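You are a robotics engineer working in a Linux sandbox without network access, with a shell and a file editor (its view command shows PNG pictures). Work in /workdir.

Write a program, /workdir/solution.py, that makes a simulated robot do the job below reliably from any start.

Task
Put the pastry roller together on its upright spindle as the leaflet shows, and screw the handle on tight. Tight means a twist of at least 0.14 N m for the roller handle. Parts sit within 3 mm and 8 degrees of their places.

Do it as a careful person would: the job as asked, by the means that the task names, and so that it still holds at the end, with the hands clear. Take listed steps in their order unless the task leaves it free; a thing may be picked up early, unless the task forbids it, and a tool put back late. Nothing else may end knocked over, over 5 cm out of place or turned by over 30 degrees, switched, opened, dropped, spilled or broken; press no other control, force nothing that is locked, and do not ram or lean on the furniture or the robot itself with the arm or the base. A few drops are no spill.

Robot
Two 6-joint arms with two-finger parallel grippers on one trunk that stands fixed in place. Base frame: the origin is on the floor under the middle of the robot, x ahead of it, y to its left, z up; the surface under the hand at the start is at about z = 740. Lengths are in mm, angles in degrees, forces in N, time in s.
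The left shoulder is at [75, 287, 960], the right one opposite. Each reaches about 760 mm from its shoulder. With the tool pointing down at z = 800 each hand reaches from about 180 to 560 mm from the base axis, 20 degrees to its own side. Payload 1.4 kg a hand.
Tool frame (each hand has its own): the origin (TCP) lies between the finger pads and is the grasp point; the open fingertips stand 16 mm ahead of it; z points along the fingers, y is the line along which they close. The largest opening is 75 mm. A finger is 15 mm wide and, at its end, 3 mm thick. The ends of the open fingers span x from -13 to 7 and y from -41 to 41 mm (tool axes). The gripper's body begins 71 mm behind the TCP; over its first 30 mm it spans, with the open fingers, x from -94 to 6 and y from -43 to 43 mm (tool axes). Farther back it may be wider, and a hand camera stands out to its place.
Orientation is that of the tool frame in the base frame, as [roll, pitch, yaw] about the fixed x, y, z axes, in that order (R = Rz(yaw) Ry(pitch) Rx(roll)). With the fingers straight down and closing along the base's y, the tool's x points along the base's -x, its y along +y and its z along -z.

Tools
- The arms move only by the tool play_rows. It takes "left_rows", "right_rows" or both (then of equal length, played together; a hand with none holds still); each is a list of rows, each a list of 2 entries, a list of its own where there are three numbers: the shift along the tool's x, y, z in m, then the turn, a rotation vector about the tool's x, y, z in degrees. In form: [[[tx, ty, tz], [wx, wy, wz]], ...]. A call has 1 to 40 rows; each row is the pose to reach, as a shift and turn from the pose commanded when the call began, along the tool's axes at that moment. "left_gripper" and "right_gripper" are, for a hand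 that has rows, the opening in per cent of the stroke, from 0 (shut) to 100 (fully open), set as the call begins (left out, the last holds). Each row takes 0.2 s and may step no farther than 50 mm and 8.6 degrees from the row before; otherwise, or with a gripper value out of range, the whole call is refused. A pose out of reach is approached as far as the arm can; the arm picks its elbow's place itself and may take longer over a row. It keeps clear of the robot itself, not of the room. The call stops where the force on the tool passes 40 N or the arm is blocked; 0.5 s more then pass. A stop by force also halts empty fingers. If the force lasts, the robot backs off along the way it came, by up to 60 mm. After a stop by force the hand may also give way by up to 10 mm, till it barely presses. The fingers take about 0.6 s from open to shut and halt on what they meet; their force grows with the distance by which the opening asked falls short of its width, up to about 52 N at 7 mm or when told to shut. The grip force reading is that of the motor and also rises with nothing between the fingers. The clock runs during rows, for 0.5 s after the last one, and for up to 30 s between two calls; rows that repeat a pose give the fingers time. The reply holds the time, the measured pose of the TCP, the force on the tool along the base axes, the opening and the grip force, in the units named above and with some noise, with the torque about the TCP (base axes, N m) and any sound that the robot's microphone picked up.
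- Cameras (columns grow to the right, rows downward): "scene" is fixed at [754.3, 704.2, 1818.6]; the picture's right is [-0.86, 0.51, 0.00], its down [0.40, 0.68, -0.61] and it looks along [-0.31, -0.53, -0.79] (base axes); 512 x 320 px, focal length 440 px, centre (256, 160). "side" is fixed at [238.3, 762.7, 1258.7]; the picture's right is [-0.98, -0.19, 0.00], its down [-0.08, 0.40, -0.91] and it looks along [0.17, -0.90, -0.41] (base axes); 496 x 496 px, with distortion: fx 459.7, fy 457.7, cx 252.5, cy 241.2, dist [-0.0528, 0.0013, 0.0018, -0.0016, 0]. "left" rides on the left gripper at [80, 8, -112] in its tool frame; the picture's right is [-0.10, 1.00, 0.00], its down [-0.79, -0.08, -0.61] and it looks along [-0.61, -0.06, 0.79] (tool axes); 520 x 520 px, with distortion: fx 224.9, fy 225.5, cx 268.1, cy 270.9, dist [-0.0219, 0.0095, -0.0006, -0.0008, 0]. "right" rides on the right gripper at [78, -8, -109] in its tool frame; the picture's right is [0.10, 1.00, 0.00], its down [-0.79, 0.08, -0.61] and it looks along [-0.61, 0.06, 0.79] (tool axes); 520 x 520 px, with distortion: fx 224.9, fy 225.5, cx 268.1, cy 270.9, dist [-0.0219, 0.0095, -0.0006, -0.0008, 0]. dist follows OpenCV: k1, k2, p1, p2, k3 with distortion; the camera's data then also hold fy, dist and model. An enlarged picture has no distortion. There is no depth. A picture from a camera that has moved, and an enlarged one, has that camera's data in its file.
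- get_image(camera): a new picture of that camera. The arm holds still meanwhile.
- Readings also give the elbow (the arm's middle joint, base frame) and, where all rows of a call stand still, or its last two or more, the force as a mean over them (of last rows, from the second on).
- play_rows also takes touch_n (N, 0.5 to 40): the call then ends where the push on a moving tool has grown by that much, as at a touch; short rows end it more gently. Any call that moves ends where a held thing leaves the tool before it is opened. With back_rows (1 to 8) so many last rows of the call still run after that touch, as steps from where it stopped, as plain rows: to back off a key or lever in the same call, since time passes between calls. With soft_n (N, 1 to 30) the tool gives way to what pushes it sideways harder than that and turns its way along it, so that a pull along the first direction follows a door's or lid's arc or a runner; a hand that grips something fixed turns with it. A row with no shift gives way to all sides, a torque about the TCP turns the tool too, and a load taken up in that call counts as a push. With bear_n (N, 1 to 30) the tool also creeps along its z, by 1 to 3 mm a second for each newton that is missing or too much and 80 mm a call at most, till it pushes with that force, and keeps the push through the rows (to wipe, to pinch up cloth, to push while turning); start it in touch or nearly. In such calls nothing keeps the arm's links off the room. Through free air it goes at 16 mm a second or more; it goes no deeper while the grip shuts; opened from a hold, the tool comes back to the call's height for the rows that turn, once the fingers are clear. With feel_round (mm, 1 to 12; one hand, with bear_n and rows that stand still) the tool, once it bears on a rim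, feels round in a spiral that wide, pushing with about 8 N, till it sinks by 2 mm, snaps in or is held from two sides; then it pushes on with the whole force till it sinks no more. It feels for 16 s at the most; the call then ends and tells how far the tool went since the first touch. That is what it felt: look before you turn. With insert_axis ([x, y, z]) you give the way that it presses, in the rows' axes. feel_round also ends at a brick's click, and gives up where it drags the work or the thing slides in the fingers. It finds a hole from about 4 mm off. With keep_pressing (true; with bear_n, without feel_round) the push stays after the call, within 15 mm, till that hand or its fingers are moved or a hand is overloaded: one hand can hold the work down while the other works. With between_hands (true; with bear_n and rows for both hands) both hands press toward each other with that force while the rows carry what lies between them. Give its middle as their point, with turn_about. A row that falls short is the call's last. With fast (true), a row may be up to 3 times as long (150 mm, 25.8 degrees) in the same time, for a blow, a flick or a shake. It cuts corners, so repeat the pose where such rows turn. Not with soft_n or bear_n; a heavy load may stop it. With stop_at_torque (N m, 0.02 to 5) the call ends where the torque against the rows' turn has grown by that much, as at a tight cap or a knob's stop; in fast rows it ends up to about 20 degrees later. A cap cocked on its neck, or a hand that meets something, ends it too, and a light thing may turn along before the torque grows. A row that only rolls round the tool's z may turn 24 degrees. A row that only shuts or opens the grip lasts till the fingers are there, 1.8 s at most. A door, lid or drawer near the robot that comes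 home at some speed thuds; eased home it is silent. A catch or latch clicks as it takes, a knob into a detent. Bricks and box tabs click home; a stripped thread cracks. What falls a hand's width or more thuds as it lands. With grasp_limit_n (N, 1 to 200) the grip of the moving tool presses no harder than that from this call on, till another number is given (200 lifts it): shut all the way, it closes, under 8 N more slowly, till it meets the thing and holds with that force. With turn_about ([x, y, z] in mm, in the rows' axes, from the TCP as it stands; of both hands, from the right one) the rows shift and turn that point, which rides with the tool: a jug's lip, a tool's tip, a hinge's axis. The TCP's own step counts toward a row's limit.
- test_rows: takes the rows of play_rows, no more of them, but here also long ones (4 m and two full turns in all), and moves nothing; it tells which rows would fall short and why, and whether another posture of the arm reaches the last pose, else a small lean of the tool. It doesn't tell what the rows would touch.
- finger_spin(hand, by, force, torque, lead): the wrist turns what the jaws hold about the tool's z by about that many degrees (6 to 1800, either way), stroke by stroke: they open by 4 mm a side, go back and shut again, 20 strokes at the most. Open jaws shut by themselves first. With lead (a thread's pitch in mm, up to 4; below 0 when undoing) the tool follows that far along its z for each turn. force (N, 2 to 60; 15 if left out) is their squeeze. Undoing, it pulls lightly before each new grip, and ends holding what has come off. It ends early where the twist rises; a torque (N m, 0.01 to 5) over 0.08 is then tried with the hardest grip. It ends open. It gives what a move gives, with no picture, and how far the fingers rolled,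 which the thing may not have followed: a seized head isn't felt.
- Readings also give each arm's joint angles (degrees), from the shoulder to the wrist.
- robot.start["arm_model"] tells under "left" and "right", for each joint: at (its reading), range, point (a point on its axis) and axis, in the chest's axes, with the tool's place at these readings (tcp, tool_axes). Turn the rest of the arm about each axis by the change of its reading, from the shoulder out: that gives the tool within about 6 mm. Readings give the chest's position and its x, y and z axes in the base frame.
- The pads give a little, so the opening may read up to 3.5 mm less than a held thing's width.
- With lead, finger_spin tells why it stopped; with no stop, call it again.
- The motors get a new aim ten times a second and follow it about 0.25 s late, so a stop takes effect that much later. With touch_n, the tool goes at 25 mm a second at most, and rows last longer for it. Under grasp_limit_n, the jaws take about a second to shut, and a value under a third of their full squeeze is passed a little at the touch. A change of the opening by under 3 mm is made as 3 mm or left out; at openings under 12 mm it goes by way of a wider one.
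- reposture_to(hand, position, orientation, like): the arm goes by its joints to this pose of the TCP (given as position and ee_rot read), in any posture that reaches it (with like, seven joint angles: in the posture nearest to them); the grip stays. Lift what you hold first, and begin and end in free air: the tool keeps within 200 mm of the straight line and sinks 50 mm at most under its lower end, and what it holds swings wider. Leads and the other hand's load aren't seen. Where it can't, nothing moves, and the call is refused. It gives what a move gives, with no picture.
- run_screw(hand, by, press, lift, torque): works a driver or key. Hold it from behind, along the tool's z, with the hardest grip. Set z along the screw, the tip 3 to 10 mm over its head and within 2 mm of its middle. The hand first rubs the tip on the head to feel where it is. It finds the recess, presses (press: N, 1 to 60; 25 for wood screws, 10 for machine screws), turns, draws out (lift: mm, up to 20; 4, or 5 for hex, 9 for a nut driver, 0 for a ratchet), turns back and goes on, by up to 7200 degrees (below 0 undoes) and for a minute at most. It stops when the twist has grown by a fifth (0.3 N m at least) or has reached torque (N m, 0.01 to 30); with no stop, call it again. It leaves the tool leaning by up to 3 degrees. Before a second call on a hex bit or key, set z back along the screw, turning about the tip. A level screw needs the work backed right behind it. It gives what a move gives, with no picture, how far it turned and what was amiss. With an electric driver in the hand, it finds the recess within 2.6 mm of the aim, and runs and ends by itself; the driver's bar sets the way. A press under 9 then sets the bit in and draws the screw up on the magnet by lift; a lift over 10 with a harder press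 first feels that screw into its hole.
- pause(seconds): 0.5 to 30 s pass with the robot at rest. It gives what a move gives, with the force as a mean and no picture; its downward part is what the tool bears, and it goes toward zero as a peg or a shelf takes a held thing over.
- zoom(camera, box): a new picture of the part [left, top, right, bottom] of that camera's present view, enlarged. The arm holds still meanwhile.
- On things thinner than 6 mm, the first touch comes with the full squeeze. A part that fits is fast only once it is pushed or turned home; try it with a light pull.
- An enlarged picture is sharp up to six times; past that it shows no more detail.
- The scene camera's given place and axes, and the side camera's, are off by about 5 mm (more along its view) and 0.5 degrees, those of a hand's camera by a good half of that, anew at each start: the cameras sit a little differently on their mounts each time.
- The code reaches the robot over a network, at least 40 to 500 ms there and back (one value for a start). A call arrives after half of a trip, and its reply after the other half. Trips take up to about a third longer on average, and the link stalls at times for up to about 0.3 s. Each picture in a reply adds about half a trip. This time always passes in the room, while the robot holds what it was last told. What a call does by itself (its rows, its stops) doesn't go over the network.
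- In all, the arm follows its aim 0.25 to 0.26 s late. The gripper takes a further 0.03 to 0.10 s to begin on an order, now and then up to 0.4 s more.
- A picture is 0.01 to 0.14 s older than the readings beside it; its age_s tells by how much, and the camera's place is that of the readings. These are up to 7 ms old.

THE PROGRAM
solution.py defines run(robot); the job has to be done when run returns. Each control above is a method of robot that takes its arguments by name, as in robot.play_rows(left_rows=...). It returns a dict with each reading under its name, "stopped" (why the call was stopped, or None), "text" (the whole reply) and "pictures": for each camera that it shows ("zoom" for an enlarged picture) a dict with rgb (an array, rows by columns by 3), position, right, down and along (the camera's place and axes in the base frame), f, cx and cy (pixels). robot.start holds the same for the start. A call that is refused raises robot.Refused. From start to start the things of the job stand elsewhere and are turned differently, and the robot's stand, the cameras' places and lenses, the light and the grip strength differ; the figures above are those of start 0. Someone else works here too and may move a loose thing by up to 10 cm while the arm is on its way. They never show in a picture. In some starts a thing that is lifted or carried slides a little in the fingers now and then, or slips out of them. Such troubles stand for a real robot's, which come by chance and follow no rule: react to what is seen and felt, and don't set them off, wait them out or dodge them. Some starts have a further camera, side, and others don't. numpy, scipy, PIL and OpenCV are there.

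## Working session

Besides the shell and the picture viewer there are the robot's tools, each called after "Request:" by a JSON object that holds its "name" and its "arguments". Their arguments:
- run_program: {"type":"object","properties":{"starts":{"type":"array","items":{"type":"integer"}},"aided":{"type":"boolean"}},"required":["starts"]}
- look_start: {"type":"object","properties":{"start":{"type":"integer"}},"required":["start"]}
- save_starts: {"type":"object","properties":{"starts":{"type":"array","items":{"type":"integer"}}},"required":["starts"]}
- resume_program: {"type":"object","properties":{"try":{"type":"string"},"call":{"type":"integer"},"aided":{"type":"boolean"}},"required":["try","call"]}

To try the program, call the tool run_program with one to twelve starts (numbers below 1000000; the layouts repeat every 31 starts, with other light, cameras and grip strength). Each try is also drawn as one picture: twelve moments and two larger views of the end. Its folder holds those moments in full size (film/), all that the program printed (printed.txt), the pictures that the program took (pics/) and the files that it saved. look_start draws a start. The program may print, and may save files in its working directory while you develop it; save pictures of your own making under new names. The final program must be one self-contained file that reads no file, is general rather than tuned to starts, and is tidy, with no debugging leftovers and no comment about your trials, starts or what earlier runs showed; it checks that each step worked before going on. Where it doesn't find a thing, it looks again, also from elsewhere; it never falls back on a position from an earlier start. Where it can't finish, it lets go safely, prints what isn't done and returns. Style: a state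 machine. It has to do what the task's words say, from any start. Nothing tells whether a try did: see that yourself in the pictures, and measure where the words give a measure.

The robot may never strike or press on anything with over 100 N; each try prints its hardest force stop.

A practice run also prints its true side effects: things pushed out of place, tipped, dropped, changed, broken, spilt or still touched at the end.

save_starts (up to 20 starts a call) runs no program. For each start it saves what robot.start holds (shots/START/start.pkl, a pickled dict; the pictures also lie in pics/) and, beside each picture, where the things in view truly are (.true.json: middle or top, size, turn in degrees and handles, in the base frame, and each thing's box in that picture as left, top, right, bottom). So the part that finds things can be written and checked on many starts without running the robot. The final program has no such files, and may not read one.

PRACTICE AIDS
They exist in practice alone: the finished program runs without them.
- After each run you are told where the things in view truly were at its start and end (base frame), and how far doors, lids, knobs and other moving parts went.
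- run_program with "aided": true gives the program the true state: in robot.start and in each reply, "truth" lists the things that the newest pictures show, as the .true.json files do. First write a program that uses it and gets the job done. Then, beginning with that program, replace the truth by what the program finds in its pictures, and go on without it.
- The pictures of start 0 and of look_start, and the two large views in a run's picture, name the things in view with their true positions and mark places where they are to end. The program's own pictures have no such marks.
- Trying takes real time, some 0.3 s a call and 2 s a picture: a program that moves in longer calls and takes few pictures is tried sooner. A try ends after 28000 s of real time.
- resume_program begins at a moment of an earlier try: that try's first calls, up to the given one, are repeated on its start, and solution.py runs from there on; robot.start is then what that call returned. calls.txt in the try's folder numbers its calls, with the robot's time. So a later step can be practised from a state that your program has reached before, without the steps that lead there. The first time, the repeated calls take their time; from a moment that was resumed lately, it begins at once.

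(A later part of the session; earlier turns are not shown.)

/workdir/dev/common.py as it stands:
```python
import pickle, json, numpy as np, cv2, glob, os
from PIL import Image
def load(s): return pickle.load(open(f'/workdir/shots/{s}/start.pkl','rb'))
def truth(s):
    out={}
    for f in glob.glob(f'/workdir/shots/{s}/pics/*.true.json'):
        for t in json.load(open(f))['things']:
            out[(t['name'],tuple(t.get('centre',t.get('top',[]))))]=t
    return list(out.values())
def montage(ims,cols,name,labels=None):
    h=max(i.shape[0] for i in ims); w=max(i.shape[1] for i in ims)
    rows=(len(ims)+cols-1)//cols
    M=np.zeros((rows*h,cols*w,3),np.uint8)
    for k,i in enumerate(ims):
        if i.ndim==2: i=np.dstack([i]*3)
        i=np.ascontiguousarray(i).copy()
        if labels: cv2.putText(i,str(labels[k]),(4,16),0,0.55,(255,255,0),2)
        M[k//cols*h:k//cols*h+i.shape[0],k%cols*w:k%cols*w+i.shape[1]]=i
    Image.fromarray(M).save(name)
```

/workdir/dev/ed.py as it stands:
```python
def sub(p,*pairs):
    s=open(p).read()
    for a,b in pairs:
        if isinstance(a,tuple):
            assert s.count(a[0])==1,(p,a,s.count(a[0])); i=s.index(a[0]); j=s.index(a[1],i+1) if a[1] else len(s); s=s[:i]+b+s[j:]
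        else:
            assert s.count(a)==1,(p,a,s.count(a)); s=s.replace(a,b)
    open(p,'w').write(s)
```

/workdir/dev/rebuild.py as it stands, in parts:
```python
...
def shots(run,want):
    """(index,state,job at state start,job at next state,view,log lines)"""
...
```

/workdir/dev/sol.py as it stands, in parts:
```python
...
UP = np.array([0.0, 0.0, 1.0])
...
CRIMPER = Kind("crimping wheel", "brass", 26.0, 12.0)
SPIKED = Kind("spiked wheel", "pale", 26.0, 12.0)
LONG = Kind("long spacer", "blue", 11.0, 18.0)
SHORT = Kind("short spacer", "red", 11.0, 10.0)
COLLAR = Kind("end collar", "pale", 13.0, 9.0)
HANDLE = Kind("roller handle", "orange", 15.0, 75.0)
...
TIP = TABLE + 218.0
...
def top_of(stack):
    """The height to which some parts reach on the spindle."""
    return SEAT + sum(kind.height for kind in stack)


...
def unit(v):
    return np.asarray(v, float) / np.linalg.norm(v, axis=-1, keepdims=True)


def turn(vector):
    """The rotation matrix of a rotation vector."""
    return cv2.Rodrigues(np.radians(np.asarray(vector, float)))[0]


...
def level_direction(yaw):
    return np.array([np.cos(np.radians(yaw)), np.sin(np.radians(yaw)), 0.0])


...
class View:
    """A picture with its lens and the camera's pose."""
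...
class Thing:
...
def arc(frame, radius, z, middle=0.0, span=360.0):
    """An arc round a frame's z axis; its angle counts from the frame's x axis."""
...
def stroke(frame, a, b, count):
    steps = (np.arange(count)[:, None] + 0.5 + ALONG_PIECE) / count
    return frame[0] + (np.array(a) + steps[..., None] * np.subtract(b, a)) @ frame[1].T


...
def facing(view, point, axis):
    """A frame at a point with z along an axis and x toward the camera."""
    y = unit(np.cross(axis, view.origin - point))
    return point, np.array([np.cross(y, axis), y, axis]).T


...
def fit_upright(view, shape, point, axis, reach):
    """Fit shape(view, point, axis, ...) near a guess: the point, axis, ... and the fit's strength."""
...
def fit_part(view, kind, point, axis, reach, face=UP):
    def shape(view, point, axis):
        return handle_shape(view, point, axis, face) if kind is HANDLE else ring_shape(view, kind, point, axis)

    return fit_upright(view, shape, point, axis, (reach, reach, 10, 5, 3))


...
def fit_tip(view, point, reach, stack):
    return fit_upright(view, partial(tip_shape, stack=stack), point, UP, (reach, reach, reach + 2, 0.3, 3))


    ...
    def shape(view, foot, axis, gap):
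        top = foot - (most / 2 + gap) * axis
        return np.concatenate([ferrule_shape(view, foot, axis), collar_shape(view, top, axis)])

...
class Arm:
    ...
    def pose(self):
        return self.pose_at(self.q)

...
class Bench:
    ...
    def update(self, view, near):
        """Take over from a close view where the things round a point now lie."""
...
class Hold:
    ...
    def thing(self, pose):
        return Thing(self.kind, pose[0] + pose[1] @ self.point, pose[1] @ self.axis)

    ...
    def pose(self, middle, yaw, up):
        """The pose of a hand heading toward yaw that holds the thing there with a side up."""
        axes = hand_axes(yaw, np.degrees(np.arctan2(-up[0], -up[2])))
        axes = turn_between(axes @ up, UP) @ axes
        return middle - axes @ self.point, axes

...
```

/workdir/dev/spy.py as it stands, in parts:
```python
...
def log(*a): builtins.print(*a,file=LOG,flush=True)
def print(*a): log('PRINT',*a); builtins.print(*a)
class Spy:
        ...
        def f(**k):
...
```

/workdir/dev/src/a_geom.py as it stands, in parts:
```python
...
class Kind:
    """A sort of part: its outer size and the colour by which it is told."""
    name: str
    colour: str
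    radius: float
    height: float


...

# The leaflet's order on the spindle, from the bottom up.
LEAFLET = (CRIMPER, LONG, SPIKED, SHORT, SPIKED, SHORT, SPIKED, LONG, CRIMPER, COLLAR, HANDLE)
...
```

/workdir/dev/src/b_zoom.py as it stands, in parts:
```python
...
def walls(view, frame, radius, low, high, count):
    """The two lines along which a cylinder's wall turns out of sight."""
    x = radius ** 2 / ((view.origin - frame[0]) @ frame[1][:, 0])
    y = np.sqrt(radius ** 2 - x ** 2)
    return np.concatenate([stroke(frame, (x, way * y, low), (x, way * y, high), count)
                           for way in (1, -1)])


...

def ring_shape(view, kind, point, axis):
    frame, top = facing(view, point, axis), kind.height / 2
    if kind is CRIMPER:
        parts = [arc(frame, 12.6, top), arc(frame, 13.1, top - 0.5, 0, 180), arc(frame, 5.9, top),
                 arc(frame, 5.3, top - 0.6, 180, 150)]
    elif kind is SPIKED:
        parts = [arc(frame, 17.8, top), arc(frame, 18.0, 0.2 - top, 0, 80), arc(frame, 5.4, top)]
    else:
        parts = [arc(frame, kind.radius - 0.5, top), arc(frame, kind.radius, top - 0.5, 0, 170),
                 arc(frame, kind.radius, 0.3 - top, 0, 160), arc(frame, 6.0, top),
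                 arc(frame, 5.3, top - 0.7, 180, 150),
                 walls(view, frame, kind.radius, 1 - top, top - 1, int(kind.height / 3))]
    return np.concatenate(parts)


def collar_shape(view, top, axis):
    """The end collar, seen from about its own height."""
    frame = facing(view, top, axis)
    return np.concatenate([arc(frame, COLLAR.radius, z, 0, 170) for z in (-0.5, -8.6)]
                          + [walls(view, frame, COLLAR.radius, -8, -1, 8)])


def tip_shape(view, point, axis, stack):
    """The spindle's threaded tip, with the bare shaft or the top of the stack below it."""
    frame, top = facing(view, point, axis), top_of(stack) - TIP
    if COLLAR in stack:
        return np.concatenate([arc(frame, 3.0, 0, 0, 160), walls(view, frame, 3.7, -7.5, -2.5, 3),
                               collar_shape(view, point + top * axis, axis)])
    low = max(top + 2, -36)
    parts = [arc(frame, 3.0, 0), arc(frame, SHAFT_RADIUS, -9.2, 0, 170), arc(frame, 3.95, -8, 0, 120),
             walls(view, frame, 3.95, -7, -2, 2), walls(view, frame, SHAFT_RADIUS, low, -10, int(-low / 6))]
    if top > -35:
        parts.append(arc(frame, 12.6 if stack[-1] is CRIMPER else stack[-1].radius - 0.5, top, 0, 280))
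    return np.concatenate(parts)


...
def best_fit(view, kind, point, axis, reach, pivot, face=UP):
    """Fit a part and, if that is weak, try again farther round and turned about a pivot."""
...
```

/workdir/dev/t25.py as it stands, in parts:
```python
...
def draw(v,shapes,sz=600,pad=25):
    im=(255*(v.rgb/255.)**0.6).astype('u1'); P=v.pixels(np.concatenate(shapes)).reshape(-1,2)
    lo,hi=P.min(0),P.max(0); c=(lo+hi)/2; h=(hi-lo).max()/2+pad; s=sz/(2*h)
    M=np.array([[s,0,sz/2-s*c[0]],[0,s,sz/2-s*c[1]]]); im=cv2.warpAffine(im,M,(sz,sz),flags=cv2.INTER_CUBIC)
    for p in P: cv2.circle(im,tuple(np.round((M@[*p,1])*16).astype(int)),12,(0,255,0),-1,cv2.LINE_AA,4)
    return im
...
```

View /workdir/dev/m1.png

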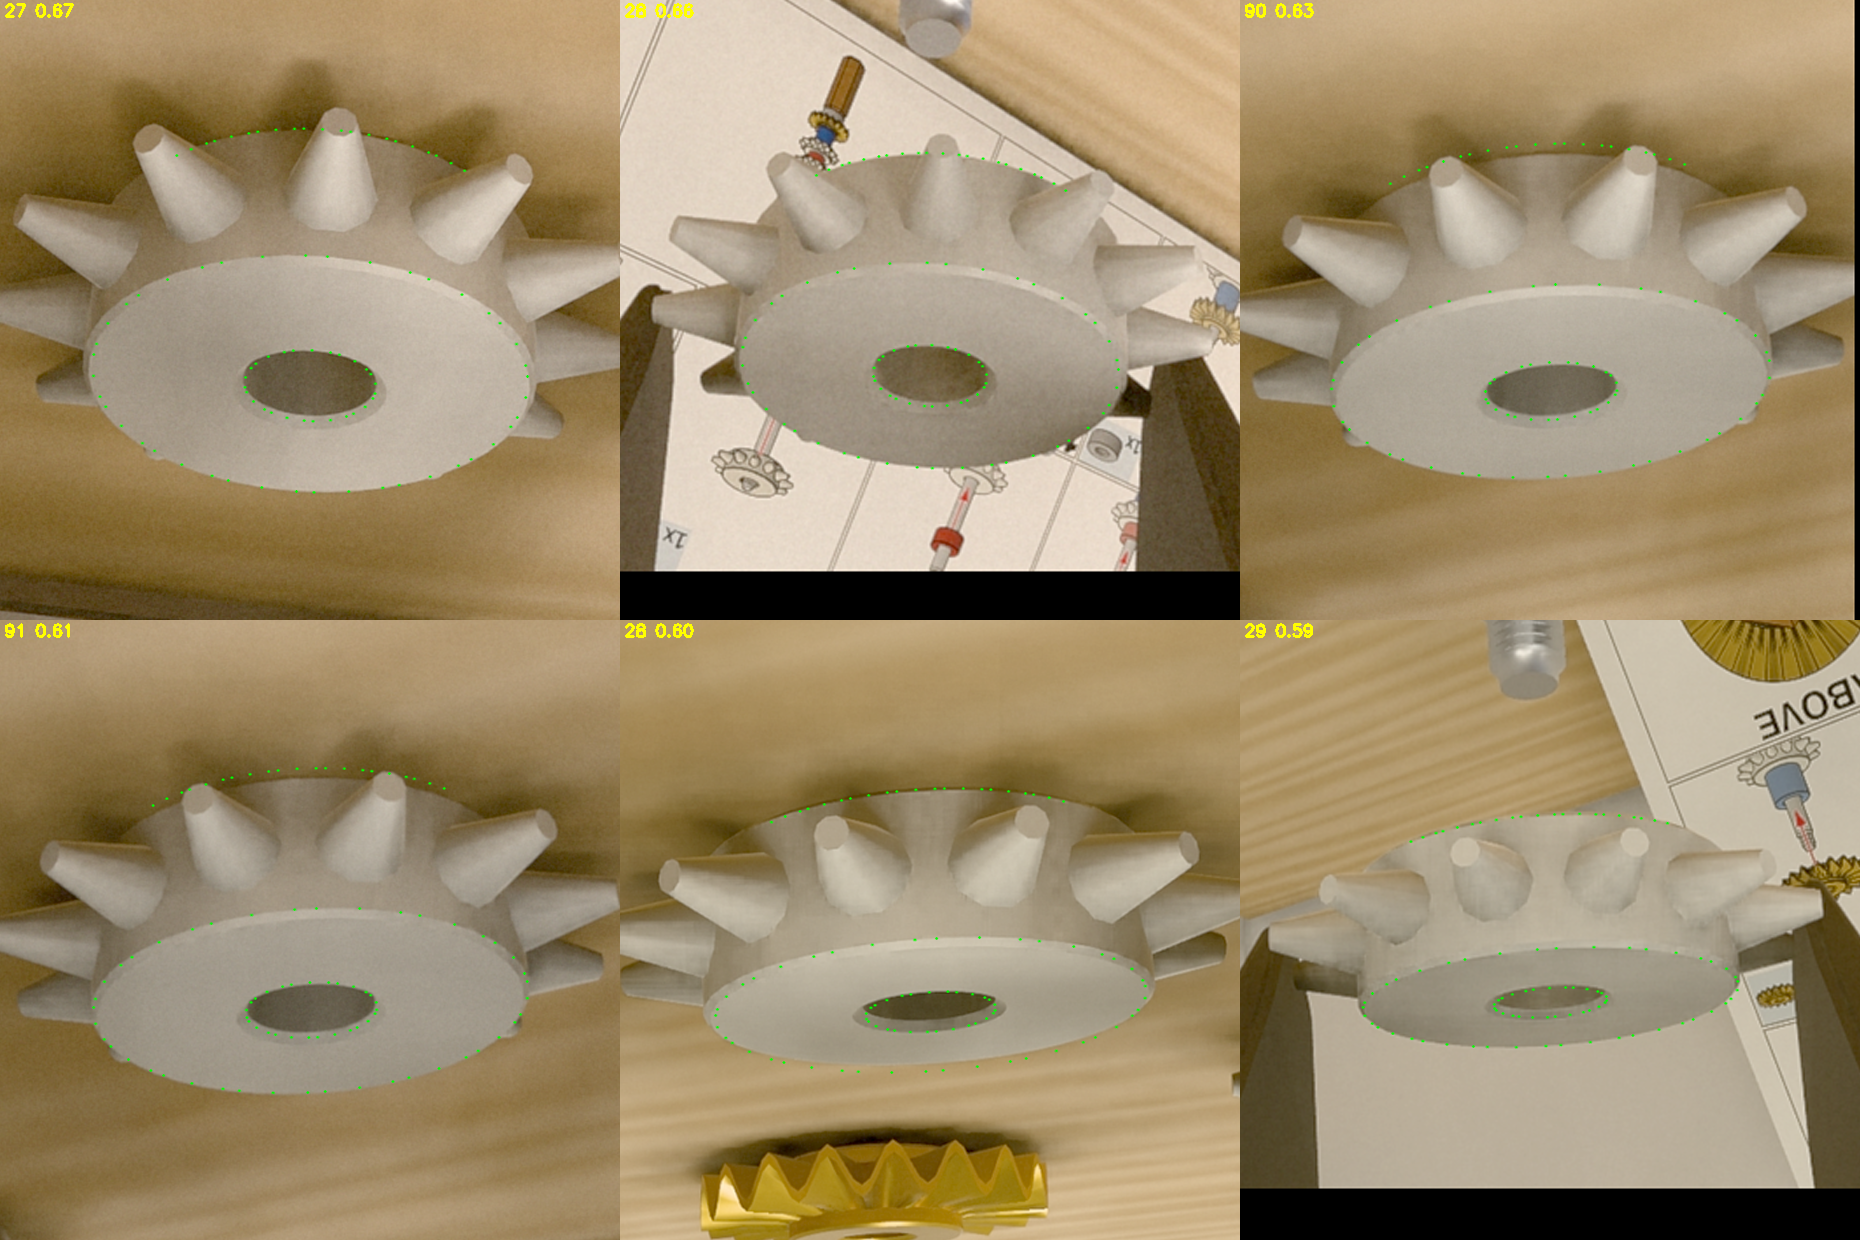

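```bash
cd /workdir/dev; cat > t51.py <<'E'
from rebuild import *
D=[]
for run in [f'029_start{s}' for s in (0,17,19,29,221,231,235,237)]:
    L=open(f'/workdir/runs/{run}/log.txt').read()
    for i,st,j,j2,v,last in shots(run,lambda s,j:s in('take','align') and j.wanted is not HANDLE):
        a=j.arm; d=dict(run=run,i=i,st=st,arm=a.name,jpg=cv2.imencode('.png',v.rgb)[1],focal=v.focal,centre=v.centre,dist=v.dist,origin=v.origin,axes=v.axes,pose=a.pose,stack=[k.name for k in j.bench.stack])
        if st=='take':
            g=j.grasp; th=g.thing
            if th.kind is HANDLE: continue
            corners=a.pose[0]+np.array(list(product((7,-5),(-g.gap/2,g.gap/2),(16,))))@a.pose[1].T
            d.update(kind=th.kind.name,guess=th.point,axis=UP,floor=corners[:,2].min())
        else:
            m=re.search(r'fit_tip #%d .*\n\s+ERR .{6} \w+ \[(.*?)\]'%i,L)
            if not last or not m or not j2.hold: continue
            e=turn([0,0,j.visit.yaw])@np.array(m[1].split(),float); th=j.hold.thing(a.pose)
            d.update(kind=th.kind.name,guess=th.point,axis=th.axis,rel=j2.hold.thing(a.pose).point-j2.visit.tip-e,tip=j2.visit.tip)
        D.append(d)
for k in range(0,len(D),70): pickle.dump(D[k:k+70],open(f'/tmp/D{k//70}.pkl','wb'))
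print(len(D))
E
python3 t51.py; cat > dset.py <<'E'
from common import *
import sol
from sol import *
np.set_printoptions(precision=1,suppress=True,linewidth=220)
KN={k.name:k for k in (CRIMPER,SPIKED,LONG,SHORT,COLLAR,HANDLE)}
D=[d for f in sorted(glob.glob('/tmp/D?.pkl')) for d in pickle.load(open(f,'rb'))]
def vw(d):
    v=View.__new__(View); v.__dict__.update({k:d[k] for k in('focal','centre','dist','origin','axes')}); v.rgb=cv2.imdecode(d['jpg'],1); v.size=np.array(v.rgb.shape[1::-1]); return v
E
cat > t52.py <<'E'
from dset import *
import time
T={}
for d in D:
    v=vw(d); k=KN[d['kind']]; r=fit_part(v,k,d['guess'],d['axis'],6); d['fit']=r
    if d['st']=='take': T.setdefault((d['run'],d['arm']),[]).append(f"{k.name[:2]}{d['floor']-(r[0][2]-k.height/2):.1f}")
    else: d['tipfit']=fit_tip(v,d['tip'],8,[KN[n] for n in d['stack']])
for k,v in T.items(): print(k,*v)
for k in range(0,len(D),70): pickle.dump(D[k:k+70],open(f'/tmp/D{k//70}.pkl','wb'))
T={}
for d in D:
    if d['st']=='align':
        u=unit((d['tip']-d['origin'])*[1,1,0]); T.setdefault((d['run'],d['arm']),[]).append(f"{d['kind'][:2]}{len(d['stack'])}:{(d['fit'][0]-d['tipfit'][0]-d['rel'])@u:.1f}")
for k,v in T.items(): print(k,*v)
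E
time python3 t52.py
```

```text
262
('029_start0', 'left') cr1.6 sh0.9 sp1.4 sp1.4 sp1.0 sp3.7 sp3.3 sp3.5 sp4.2 sp3.4 sp3.5 sp3.8 sp3.4 sp4.3 sp4.1 sp4.3 sp4.4 sp5.1 sp2.6 sp4.1 sp3.5 sp4.1 sp4.4 sp3.9 sp1.3 cr1.1
('029_start0', 'right') lo1.6 sp4.2 sp4.0 sp4.6 sp4.2 sp3.6 sh5.7 sp3.2 sp4.2 sp3.7 sp4.2 sp4.0 sp4.1 sp5.9 sp9.3 sh2.0 sh1.9 sp3.6 sp3.9 sp3.6 sp5.0 sp1.1 sp1.8 lo1.8 en1.3
('029_start17', 'left') cr1.9 lo1.3 sp3.2 sp3.8 sp3.8 sp4.0 sp3.9 sh1.5
('029_start17', 'right') sh2.1 sp3.5 sp3.6 sp3.5 sp3.4
('029_start19', 'right') cr1.9 lo2.0 sp3.7 sh1.7 sp3.9 sp4.1 sp3.9 sp4.2 sp5.1 sh1.8 sp2.9 sp2.7 sp2.6 sp2.3 sp2.5 sp4.0 lo1.5 en1.4
('029_start19', 'left') cr1.0
('029_start29', 'right') cr3.6 cr1.2 lo2.0 sh2.2 sp3.1 lo1.5
('029_start29', 'left') sp2.9 sp3.8 sp4.1 sh1.4 cr-1.6 cr4.1 cr1.8 cr1.9 cr1.0
('029_start221', 'left') cr1.2 lo1.4 sp1.2 sp2.2 sp2.5
('029_start221', 'right') sh0.8 sh0.9
('029_start231', 'right') cr1.8 lo1.6 sp4.7 sp4.4 sp4.0 sh1.9 sp4.0 sp3.6 sp3.4 sp4.1 sp3.6 sp4.0 sp4.3 sp4.3 sh1.9 sp3.3 lo1.5 cr1.3 en1.9
('029_start231', 'left') en1.7 en0.4
('029_start235', 'left') cr0.7 sp3.8 sp3.6 sp4.2 sp4.0 sh0.3
('029_start235', 'right') lo1.1 lo1.1 lo1.1 lo1.1 lo1.2 sp1.3 sp1.4 sh0.6 sh0.6
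('029_start237', 'left') cr1.0 sp2.3 sp2.1 sp3.4 sp3.2 sp1.5 sp1.5 sp1.4 sp1.6 sp1.7 sp2.0 sp1.7 sp2.3 sp1.5 sp1.3 sp1.8 cr1.2 en1.3
('029_start237', 'right') lo1.2 sh0.7 sh0.9 sh0.7 sh1.8 sh1.5 sh0.4 sp1.2 lo1.4
('029_start0', 'left') cr0:1.7 sh3:0.9 sp4:3.5 sp4:1.9 cr8:6.4 cr8:4.2
('029_start0', 'right') lo1:0.9 sp2:3.7 sp2:4.1 sh5:2.0 sp6:-0.5 lo7:1.3 en9:4.3 en9:1.7
('029_start17', 'left') cr0:1.9 lo1:0.9 sp2:4.2 sp2:3.3 sh5:3.1
('029_start17', 'right') sh3:1.3 sp4:4.7 sp6:3.8 sp6:4.5
('029_start19', 'right') cr0:2.2 lo1:2.0 sp2:4.8 sh3:2.8 sp4:4.6 sh5:3.8 sp6:4.5 lo7:2.5 en9:9.5
('029_start19', 'left') cr8:0.6
('029_start29', 'right') cr0:6.1 lo1:-0.1 sh3:0.8 sp6:2.6 sp6:2.9 lo7:0.9
('029_start29', 'left') sp2:3.3 sp4:2.9 sp4:2.9 sh5:0.1 sh5:0.0 cr8:3.7
('029_start221', 'left') cr0:0.4 lo1:2.2 sp2:1.1 sp2:1.6 sp4:2.6 sp4:-0.2
('029_start221', 'right') sh3:0.6 sh3:1.1
('029_start231', 'right') cr0:1.2 lo1:1.7 sp2:2.9 sp2:3.3 sp2:2.7 sp2:2.7 sp2:3.1 sh3:-0.1 sp4:2.9 sp4:2.0 sh5:1.7 sp6:2.4 sp6:2.4 lo7:1.5 cr8:4.2 cr8:3.2 en9:4.0 en9:4.6 en9:8.1 en9:4.3 en9:7.3
('029_start235', 'left') cr0:0.8 sp2:1.1 sp2:0.6 sh3:3.5
('029_start235', 'right') lo1:-1.1 lo1:-0.1 sp4:-2.4 sh5:-0.5
('029_start237', 'left') cr0:0.3 cr0:1.5 sp2:0.2 sp4:0.5 sp4:-1.4 cr8:2.6 en9:1.2
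('029_start237', 'right') lo1:-2.7 sh3:3.0 sh5:1.3 sp6:-0.2 lo7:-0.5
real	0m18.653s
user	0m35.135s
sys	0m1.210s
```

```bash
cd /workdir/dev; cat > t53.py <<'E'
from dset import *
import sys,time
ref={}
for d in D:
    if d['st']=='take' and d['kind']!='spiked wheel': ref.setdefault((d['run'],d['arm']),[]).append(d['floor']-d['fit'][0][2]+KN[d['kind']].height/2)
S=[d for d in D if d['st']=='take' and d['kind']=='spiked wheel']
def hub(view,point,axis,c=0.6):
    frame,top=facing(view,point,axis),6
    return np.concatenate([arc(frame,18-c,top),arc(frame,18,top-c,0,200),arc(frame,18,c-top,0,80),arc(frame,6.0,top),arc(frame,5.3,top-0.7,180,150)])
def spikes(view,point,axis,phase,r0=3.2,r1=1.15,R=26):
    frame=facing(view,point,axis); parts=[]
    sight=unit(view.origin-point)@frame[1]
    for a in np.degrees(phase/22)+np.arange(-75,76,30):
        w=level_direction(a); n=unit(np.cross(w,(view.origin-point)@frame[1]-22*w))
        if abs(a-np.degrees(phase/22))>20: parts+=[stroke(frame,19*w+s*(r0-(r0-r1)/8)*n,R*w+s*r1*n,2) for s in(1,-1)]
        parts.append(arc((point+frame[1]@(R*w),frame[1]@np.array([np.cross(n,w),n,w]).T),r1,0))
    return np.concatenate(parts)
def ev(name,f):
    t=time.time(); E=np.array([(lambda r:(d['floor']-r[0][2]+6-np.median(ref[d['run'],d['arm']]),r[-1],(r[1]@facing(vw(d),r[0],UP)[1])[0]*57))(f(vw(d),d)) for d in S])
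    print(name,'err',np.percentile(E[:,0],[0,5,25,50,75,95,100]),'s',np.percentile(E[:,1],[0,5,50]).round(2).tolist(),'tilt',np.percentile(E[:,2],[5,50,95]),round((time.time()-t)/len(S),2))
if __name__=='__main__':
  for c in (0.5,0.6,0.7): ev(f'hub{c}',lambda v,d:fit_upright(v,partial(hub,c=c),d['guess'],UP,(6,6,10,5,3)))
  def two(v,d,**k):
    p,a,_=fit_upright(v,hub,d['guess'],UP,(6,6,10,5,3))
    return fit_upright(v,lambda v,p,a,ph:np.concatenate([hub(v,p,a),spikes(v,p,a,ph,**k)]),p,a,(0.8,0.8,6,1,1,6.5))
  ev('two',two)
E
python3 t53.py
```

```text
hub0.5 err [-1.3 -1.2 -0.7 -0.3 -0.1  0.8  4. ] s [0.66, 0.67, 0.71] tilt [-1.1 -0.4  0. ] 0.07
hub0.6 err [-1.6 -1.4 -0.9 -0.6 -0.3  0.5  3.8] s [0.65, 0.66, 0.7] tilt [-1.3 -0.6 -0.2] 0.06
hub0.7 err [-2.  -1.7 -1.2 -0.8 -0.5  0.2  3.5] s [0.62, 0.63, 0.66] tilt [-1.5 -0.8 -0.2] 0.06
two err [-1.5 -1.4 -0.9 -0.5 -0.2  0.4  3.8] s [0.64, 0.68, 0.71] tilt [-1.3 -0.4 -0.1] 0.17
```

```bash
cd /workdir/dev; python3 - <<'E'
from ed import sub
sub('src/b_zoom.py',(("def ring_shape(","def collar_shape"),'''def ring_shape(view, kind, point, axis):
    """The chamfered edges of a ring's bore and of its plain, round body."""
    frame, top, radius = facing(view, point, axis), kind.height / 2, kind.hub
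    parts = [arc(frame, 6.0, top), arc(frame, 5.3, top - 0.7, 180, 150),
             arc(frame, radius - 0.5, top), arc(frame, radius, top - 0.5, 0, 180)]
    if kind is SPIKED:
        parts.append(arc(frame, radius, 0.4 - top, 0, 80))
    elif kind is not CRIMPER:
        parts += [arc(frame, radius, 0.3 - top, 0, 160),
                  walls(view, frame, radius, 1 - top, top - 1, int(kind.height / 3))]
    return np.concatenate(parts)


'''),("12.6 if stack[-1] is CRIMPER else stack[-1].radius - 0.5","stack[-1].hub - 0.5"))
sub('src/a_geom.py',(('    """A sort of part: its outer','# The leaflet'),'''    """A sort of part: the colour by which it is told, its size, and its radius without teeth."""
    name: str
    colour: str
    radius: float
    height: float
    hub: float = None


CRIMPER = Kind("crimping wheel", "brass", 26.0, 12.0, 13.1)
SPIKED = Kind("spiked wheel", "pale", 26.0, 12.0, 18.0)
LONG = Kind("long spacer", "blue", 11.0, 18.0, 11.0)
SHORT = Kind("short spacer", "red", 11.0, 10.0, 11.0)
COLLAR = Kind("end collar", "pale", 13.0, 9.0, 13.0)
HANDLE = Kind("roller handle", "orange", 15.0, 75.0)
PLATE = Kind("spindle plate", "navy", 60.0, 8.0)

'''))
E
./build.sh spy.py; cat > t54.py <<'E'
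from dset import *
from t25 import draw
import sys
A=[d for d in D if d['st']=='align']; T={}
for d in A:
    v=vw(d); d['fit']=best_fit(v,KN[d['kind']],d['guess'],d['axis'],5,d['pose'][1][:,1]); d['ref']=d['fit'][0]-d['rel']; d['u']=unit((d['tip']-d['origin'])*[1,1,0])
    d['e']=(d['ref']-d['tipfit'][0])@d['u']; T.setdefault((d['run'],d['arm']),[]).append(f"{d['kind'][:2]}{len(d['stack'])}:{d['e']:.1f}")
pickle.dump(A,open('/tmp/A.pkl','wb'))
for k,v in T.items(): print(k,*v)
ims=[];lab=[]
for d in sorted(A,key=lambda d:-d['e'])[:6]+sorted(A,key=lambda d:d['e'])[:1]+A[1:2]:
    v=vw(d); st=[KN[n] for n in d['stack']]; r=d['tipfit']
    ims.append(draw(v,[tip_shape(v,r[0],r[1],st)[:,::2]],480,15)); lab.append(f"{d['run'][9:]} {d['i']} e{d['e']:.1f} s{r[2]:.2f}")
montage(ims,4,'m1.png',lab)
E
python3 t54.py
```

```text
('029_start0', 'left') cr0:1.0 sh3:0.6 sp4:0.4 sp4:0.2 cr8:5.2 cr8:2.1
('029_start0', 'right') lo1:1.2 sp2:-0.4 sp2:-0.3 sh5:2.0 sp6:-1.5 lo7:1.3 en9:3.9 en9:1.5
('029_start17', 'left') cr0:1.9 lo1:0.8 sp2:0.3 sp2:0.6 sh5:3.6
('029_start17', 'right') sh3:1.2 sp4:0.8 sp6:-0.3 sp6:1.2
('029_start19', 'right') cr0:2.2 lo1:1.8 sp2:0.0 sh3:2.8 sp4:1.2 sh5:2.6 sp6:0.5 lo7:2.5 en9:9.4
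('029_start19', 'left') cr8:0.3
('029_start29', 'right') cr0:6.4 lo1:-0.5 sh3:0.8 sp6:-1.6 sp6:-0.1 lo7:0.9
('029_start29', 'left') sp2:0.4 sp4:-0.2 sp4:-0.9 sh5:1.0 sh5:0.8 cr8:3.8
('029_start221', 'left') cr0:0.4 lo1:1.9 sp2:-0.5 sp2:-0.7 sp4:11.6 sp4:-1.2
('029_start221', 'right') sh3:3.2 sh3:1.1
('029_start231', 'right') cr0:1.2 lo1:1.4 sp2:-1.8 sp2:-0.8 sp2:-1.8 sp2:-1.4 sp2:-1.6 sh3:0.1 sp4:0.5 sp4:-1.7 sh5:1.7 sp6:-1.3 sp6:-1.9 lo7:2.0 cr8:3.9 cr8:4.0 en9:4.1 en9:4.6 en9:8.0 en9:3.8 en9:7.3
('029_start235', 'left') cr0:1.4 sp2:-0.8 sp2:-1.0 sh3:3.5
('029_start235', 'right') lo1:-1.1 lo1:-0.4 sp4:-3.7 sh5:0.6
('029_start237', 'left') cr0:0.6 cr0:0.9 sp2:-1.7 sp4:-1.1 sp4:-2.4 cr8:2.3 en9:1.4
('029_start237', 'right') lo1:-1.6 sh3:3.8 sh5:1.0 sp6:-1.4 lo7:0.1
```

View /workdir/dev/m1.png

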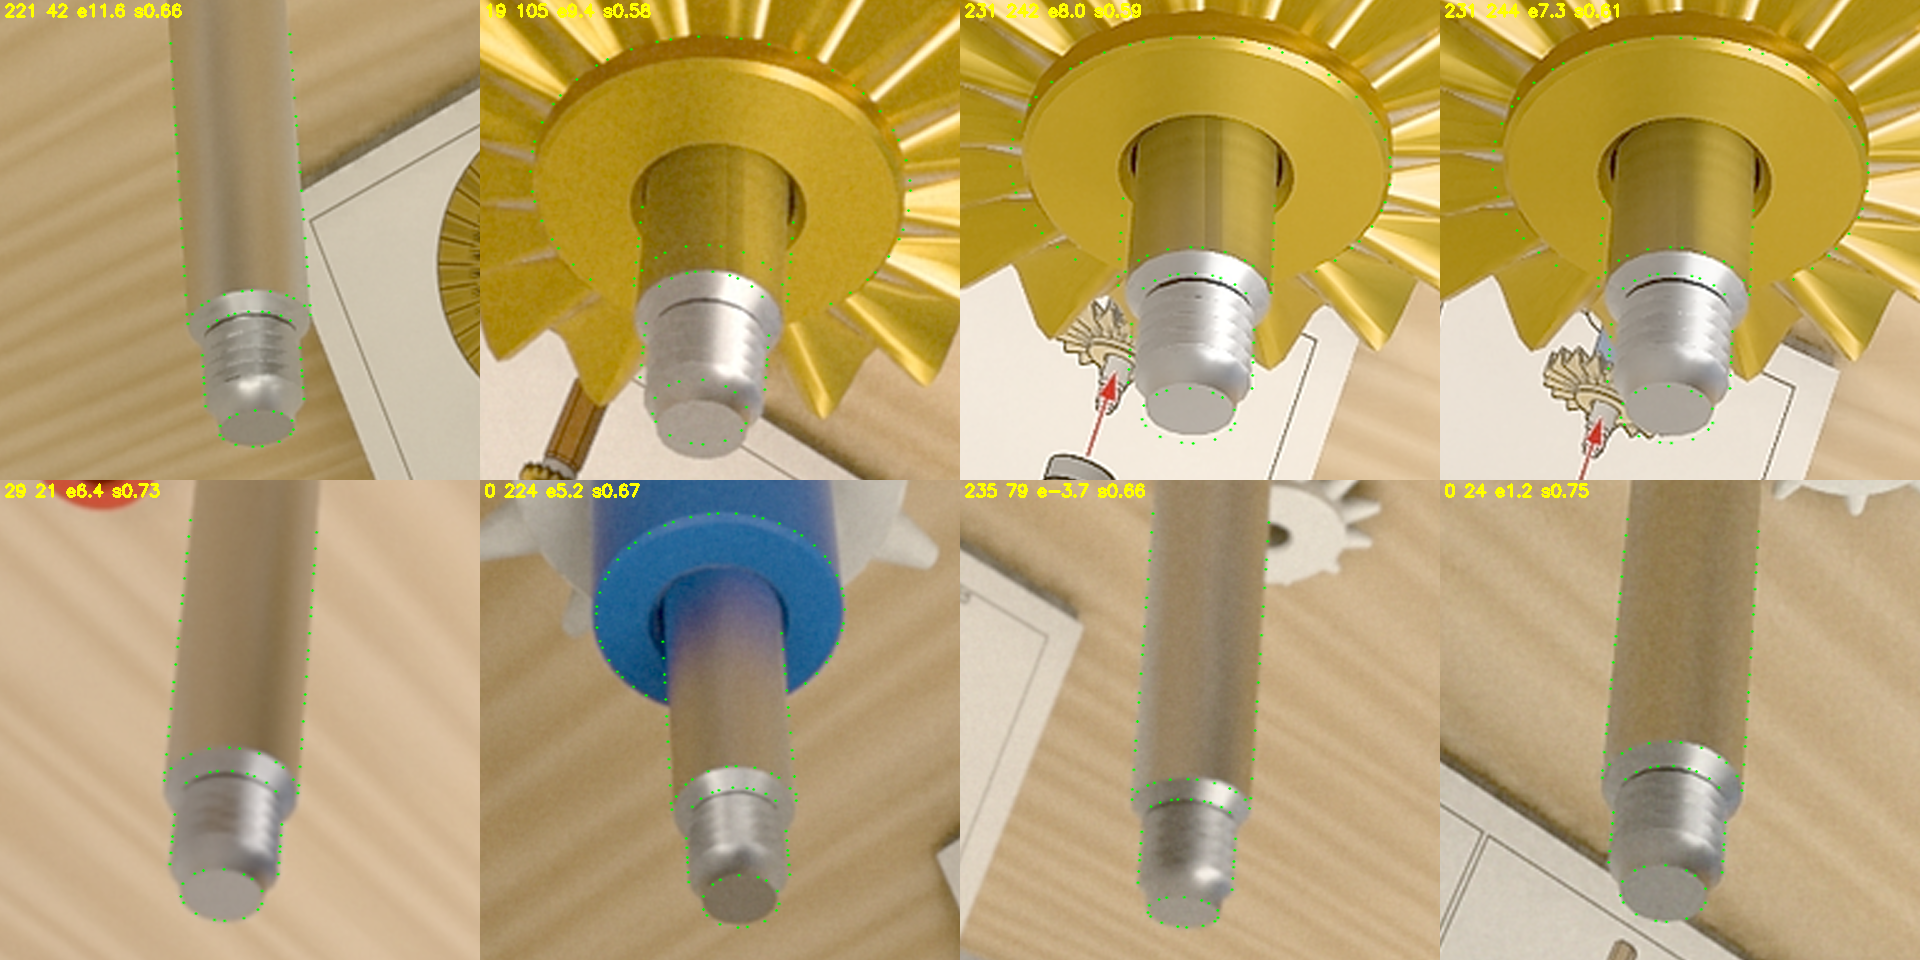

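```bash
cd /workdir/dev; cat > t55.py <<'E'
from dset import *
A=pickle.load(open('/tmp/A.pkl','rb'))
A=[d for d in A if (d['run'],d['i']) not in(('029_start221',42),('029_start29',21))]
B={'cr':0.3,'lo':0,'sp':-1.5,'sh':0.9,'en':0}
def shape(view,point,axis,stack,sh=9.2,sink=0.1,rt=3.0,full=1,g=8):
    frame,top=facing(view,point,axis),top_of(stack)-TIP-sink*len(stack)
    low=max(top+2,-36)
    parts=[arc(frame,rt,0),arc(frame,5,-sh,0,170),arc(frame,3.95,-g,0,120),walls(view,frame,3.95,-7,-2,2),walls(view,frame,5,low,-10,int(-low/6))]
    if top>-35 and full>=0:
        h=stack[-1].hub; parts.append(arc(frame,h-0.5,top,0,280))
        if full: parts+=[arc(frame,h,top-0.5,0,170),arc(frame,6,top,0,200)]
        if full>1 and stack[-1] is CRIMPER: parts+=[arc(frame,h,top-full,0,150)]
    return np.concatenate(parts)
def ev(sel,**k):
    E=[]
    for d in A:
        if sel(len(d['stack'])):
            r=fit_upright(vw(d),partial(shape,stack=[KN[n] for n in d['stack']],**k),d['tip'],UP,(8,8,10,0.3,3)); E.append(((d['ref']-r[0])@d['u']-B[d['kind'][:2]],r[2]))
    E=np.array(E); print(k,E[:,0] if len(E)<12 else (E[:,0].mean().round(2),E[:,0].std().round(2)),E[:,1].mean().round(3))
for k in (dict(),dict(sh=9.3),dict(sh=9.3,g=8.1),dict(rt=3.05),dict(rt=2.95)): ev(lambda n:n<8,**k)
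for n in (8,9):
    print(n)
    for k in (dict(full=-1),dict(full=0),dict(),dict(sink=0.08),dict(sink=0.12))+((dict(full=1.7),dict(full=2.0),dict(full=2.3)) if n==9 else ()): ev(lambda m:m==n,**k)
E
python3 t55.py
```

```text
{} (np.float64(0.82), np.float64(1.08)) 0.716
{'sh': 9.3} (np.float64(0.71), np.float64(1.06)) 0.717
{'sh': 9.3, 'g': 8.1} (np.float64(0.46), np.float64(1.07)) 0.716
{'rt': 3.05} (np.float64(0.78), np.float64(1.02)) 0.715
{'rt': 2.95} (np.float64(0.96), np.float64(1.05)) 0.715
8
{'full': -1} [ 1.3 -1.4 -1.3 -0.7 -0.3 -0.7  1.9] 0.704
{'full': 0} [3.2 0.1 1.3 1.8 1.9 1.6 3.1] 0.705
{} [-0.1 -3.3 -2.4 -2.  -1.8 -1.6 -0.6] 0.685
{'sink': 0.08} [ 0.3 -2.6 -2.2 -1.1 -1.  -1.1 -0.3] 0.693
{'sink': 0.12} [-0.7 -3.7 -3.  -1.8 -2.4 -1.9 -0.8] 0.68
9
{'full': -1} [ 1.4  0.8  3.1 -0.2  1.2 -0.1 -0.3  0.4  1.9] 0.757
{'full': 0} [4.6 3.4 5.2 3.9 4.4 3.3 3.6 3.5 4.2] 0.72
{} [ 0.4 -1.4  1.5  0.1  0.5 -0.7 -0.1 -0.1 -1.1] 0.707
{'sink': 0.08} [ 0.6 -0.8  1.8  0.2  0.7  0.1  0.2 -0.1 -0.1] 0.711
{'sink': 0.12} [-1.2 -1.9  0.9 -1.  -0.4 -1.2 -1.1 -1.1 -1.7] 0.696
{'full': 1.7} [1.1 0.5 2.2 0.3 0.9 0.4 3.2 2.9 0.1] 0.658
{'full': 2.0} [ 0.7  0.   1.6  0.3  0.9  0.3 -0.   0.4 -0.1] 0.687
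{'full': 2.3} [ 0.4 -1.   1.5  0.   0.5 -0.3 -0.1  0.2 -0.1] 0.709
```

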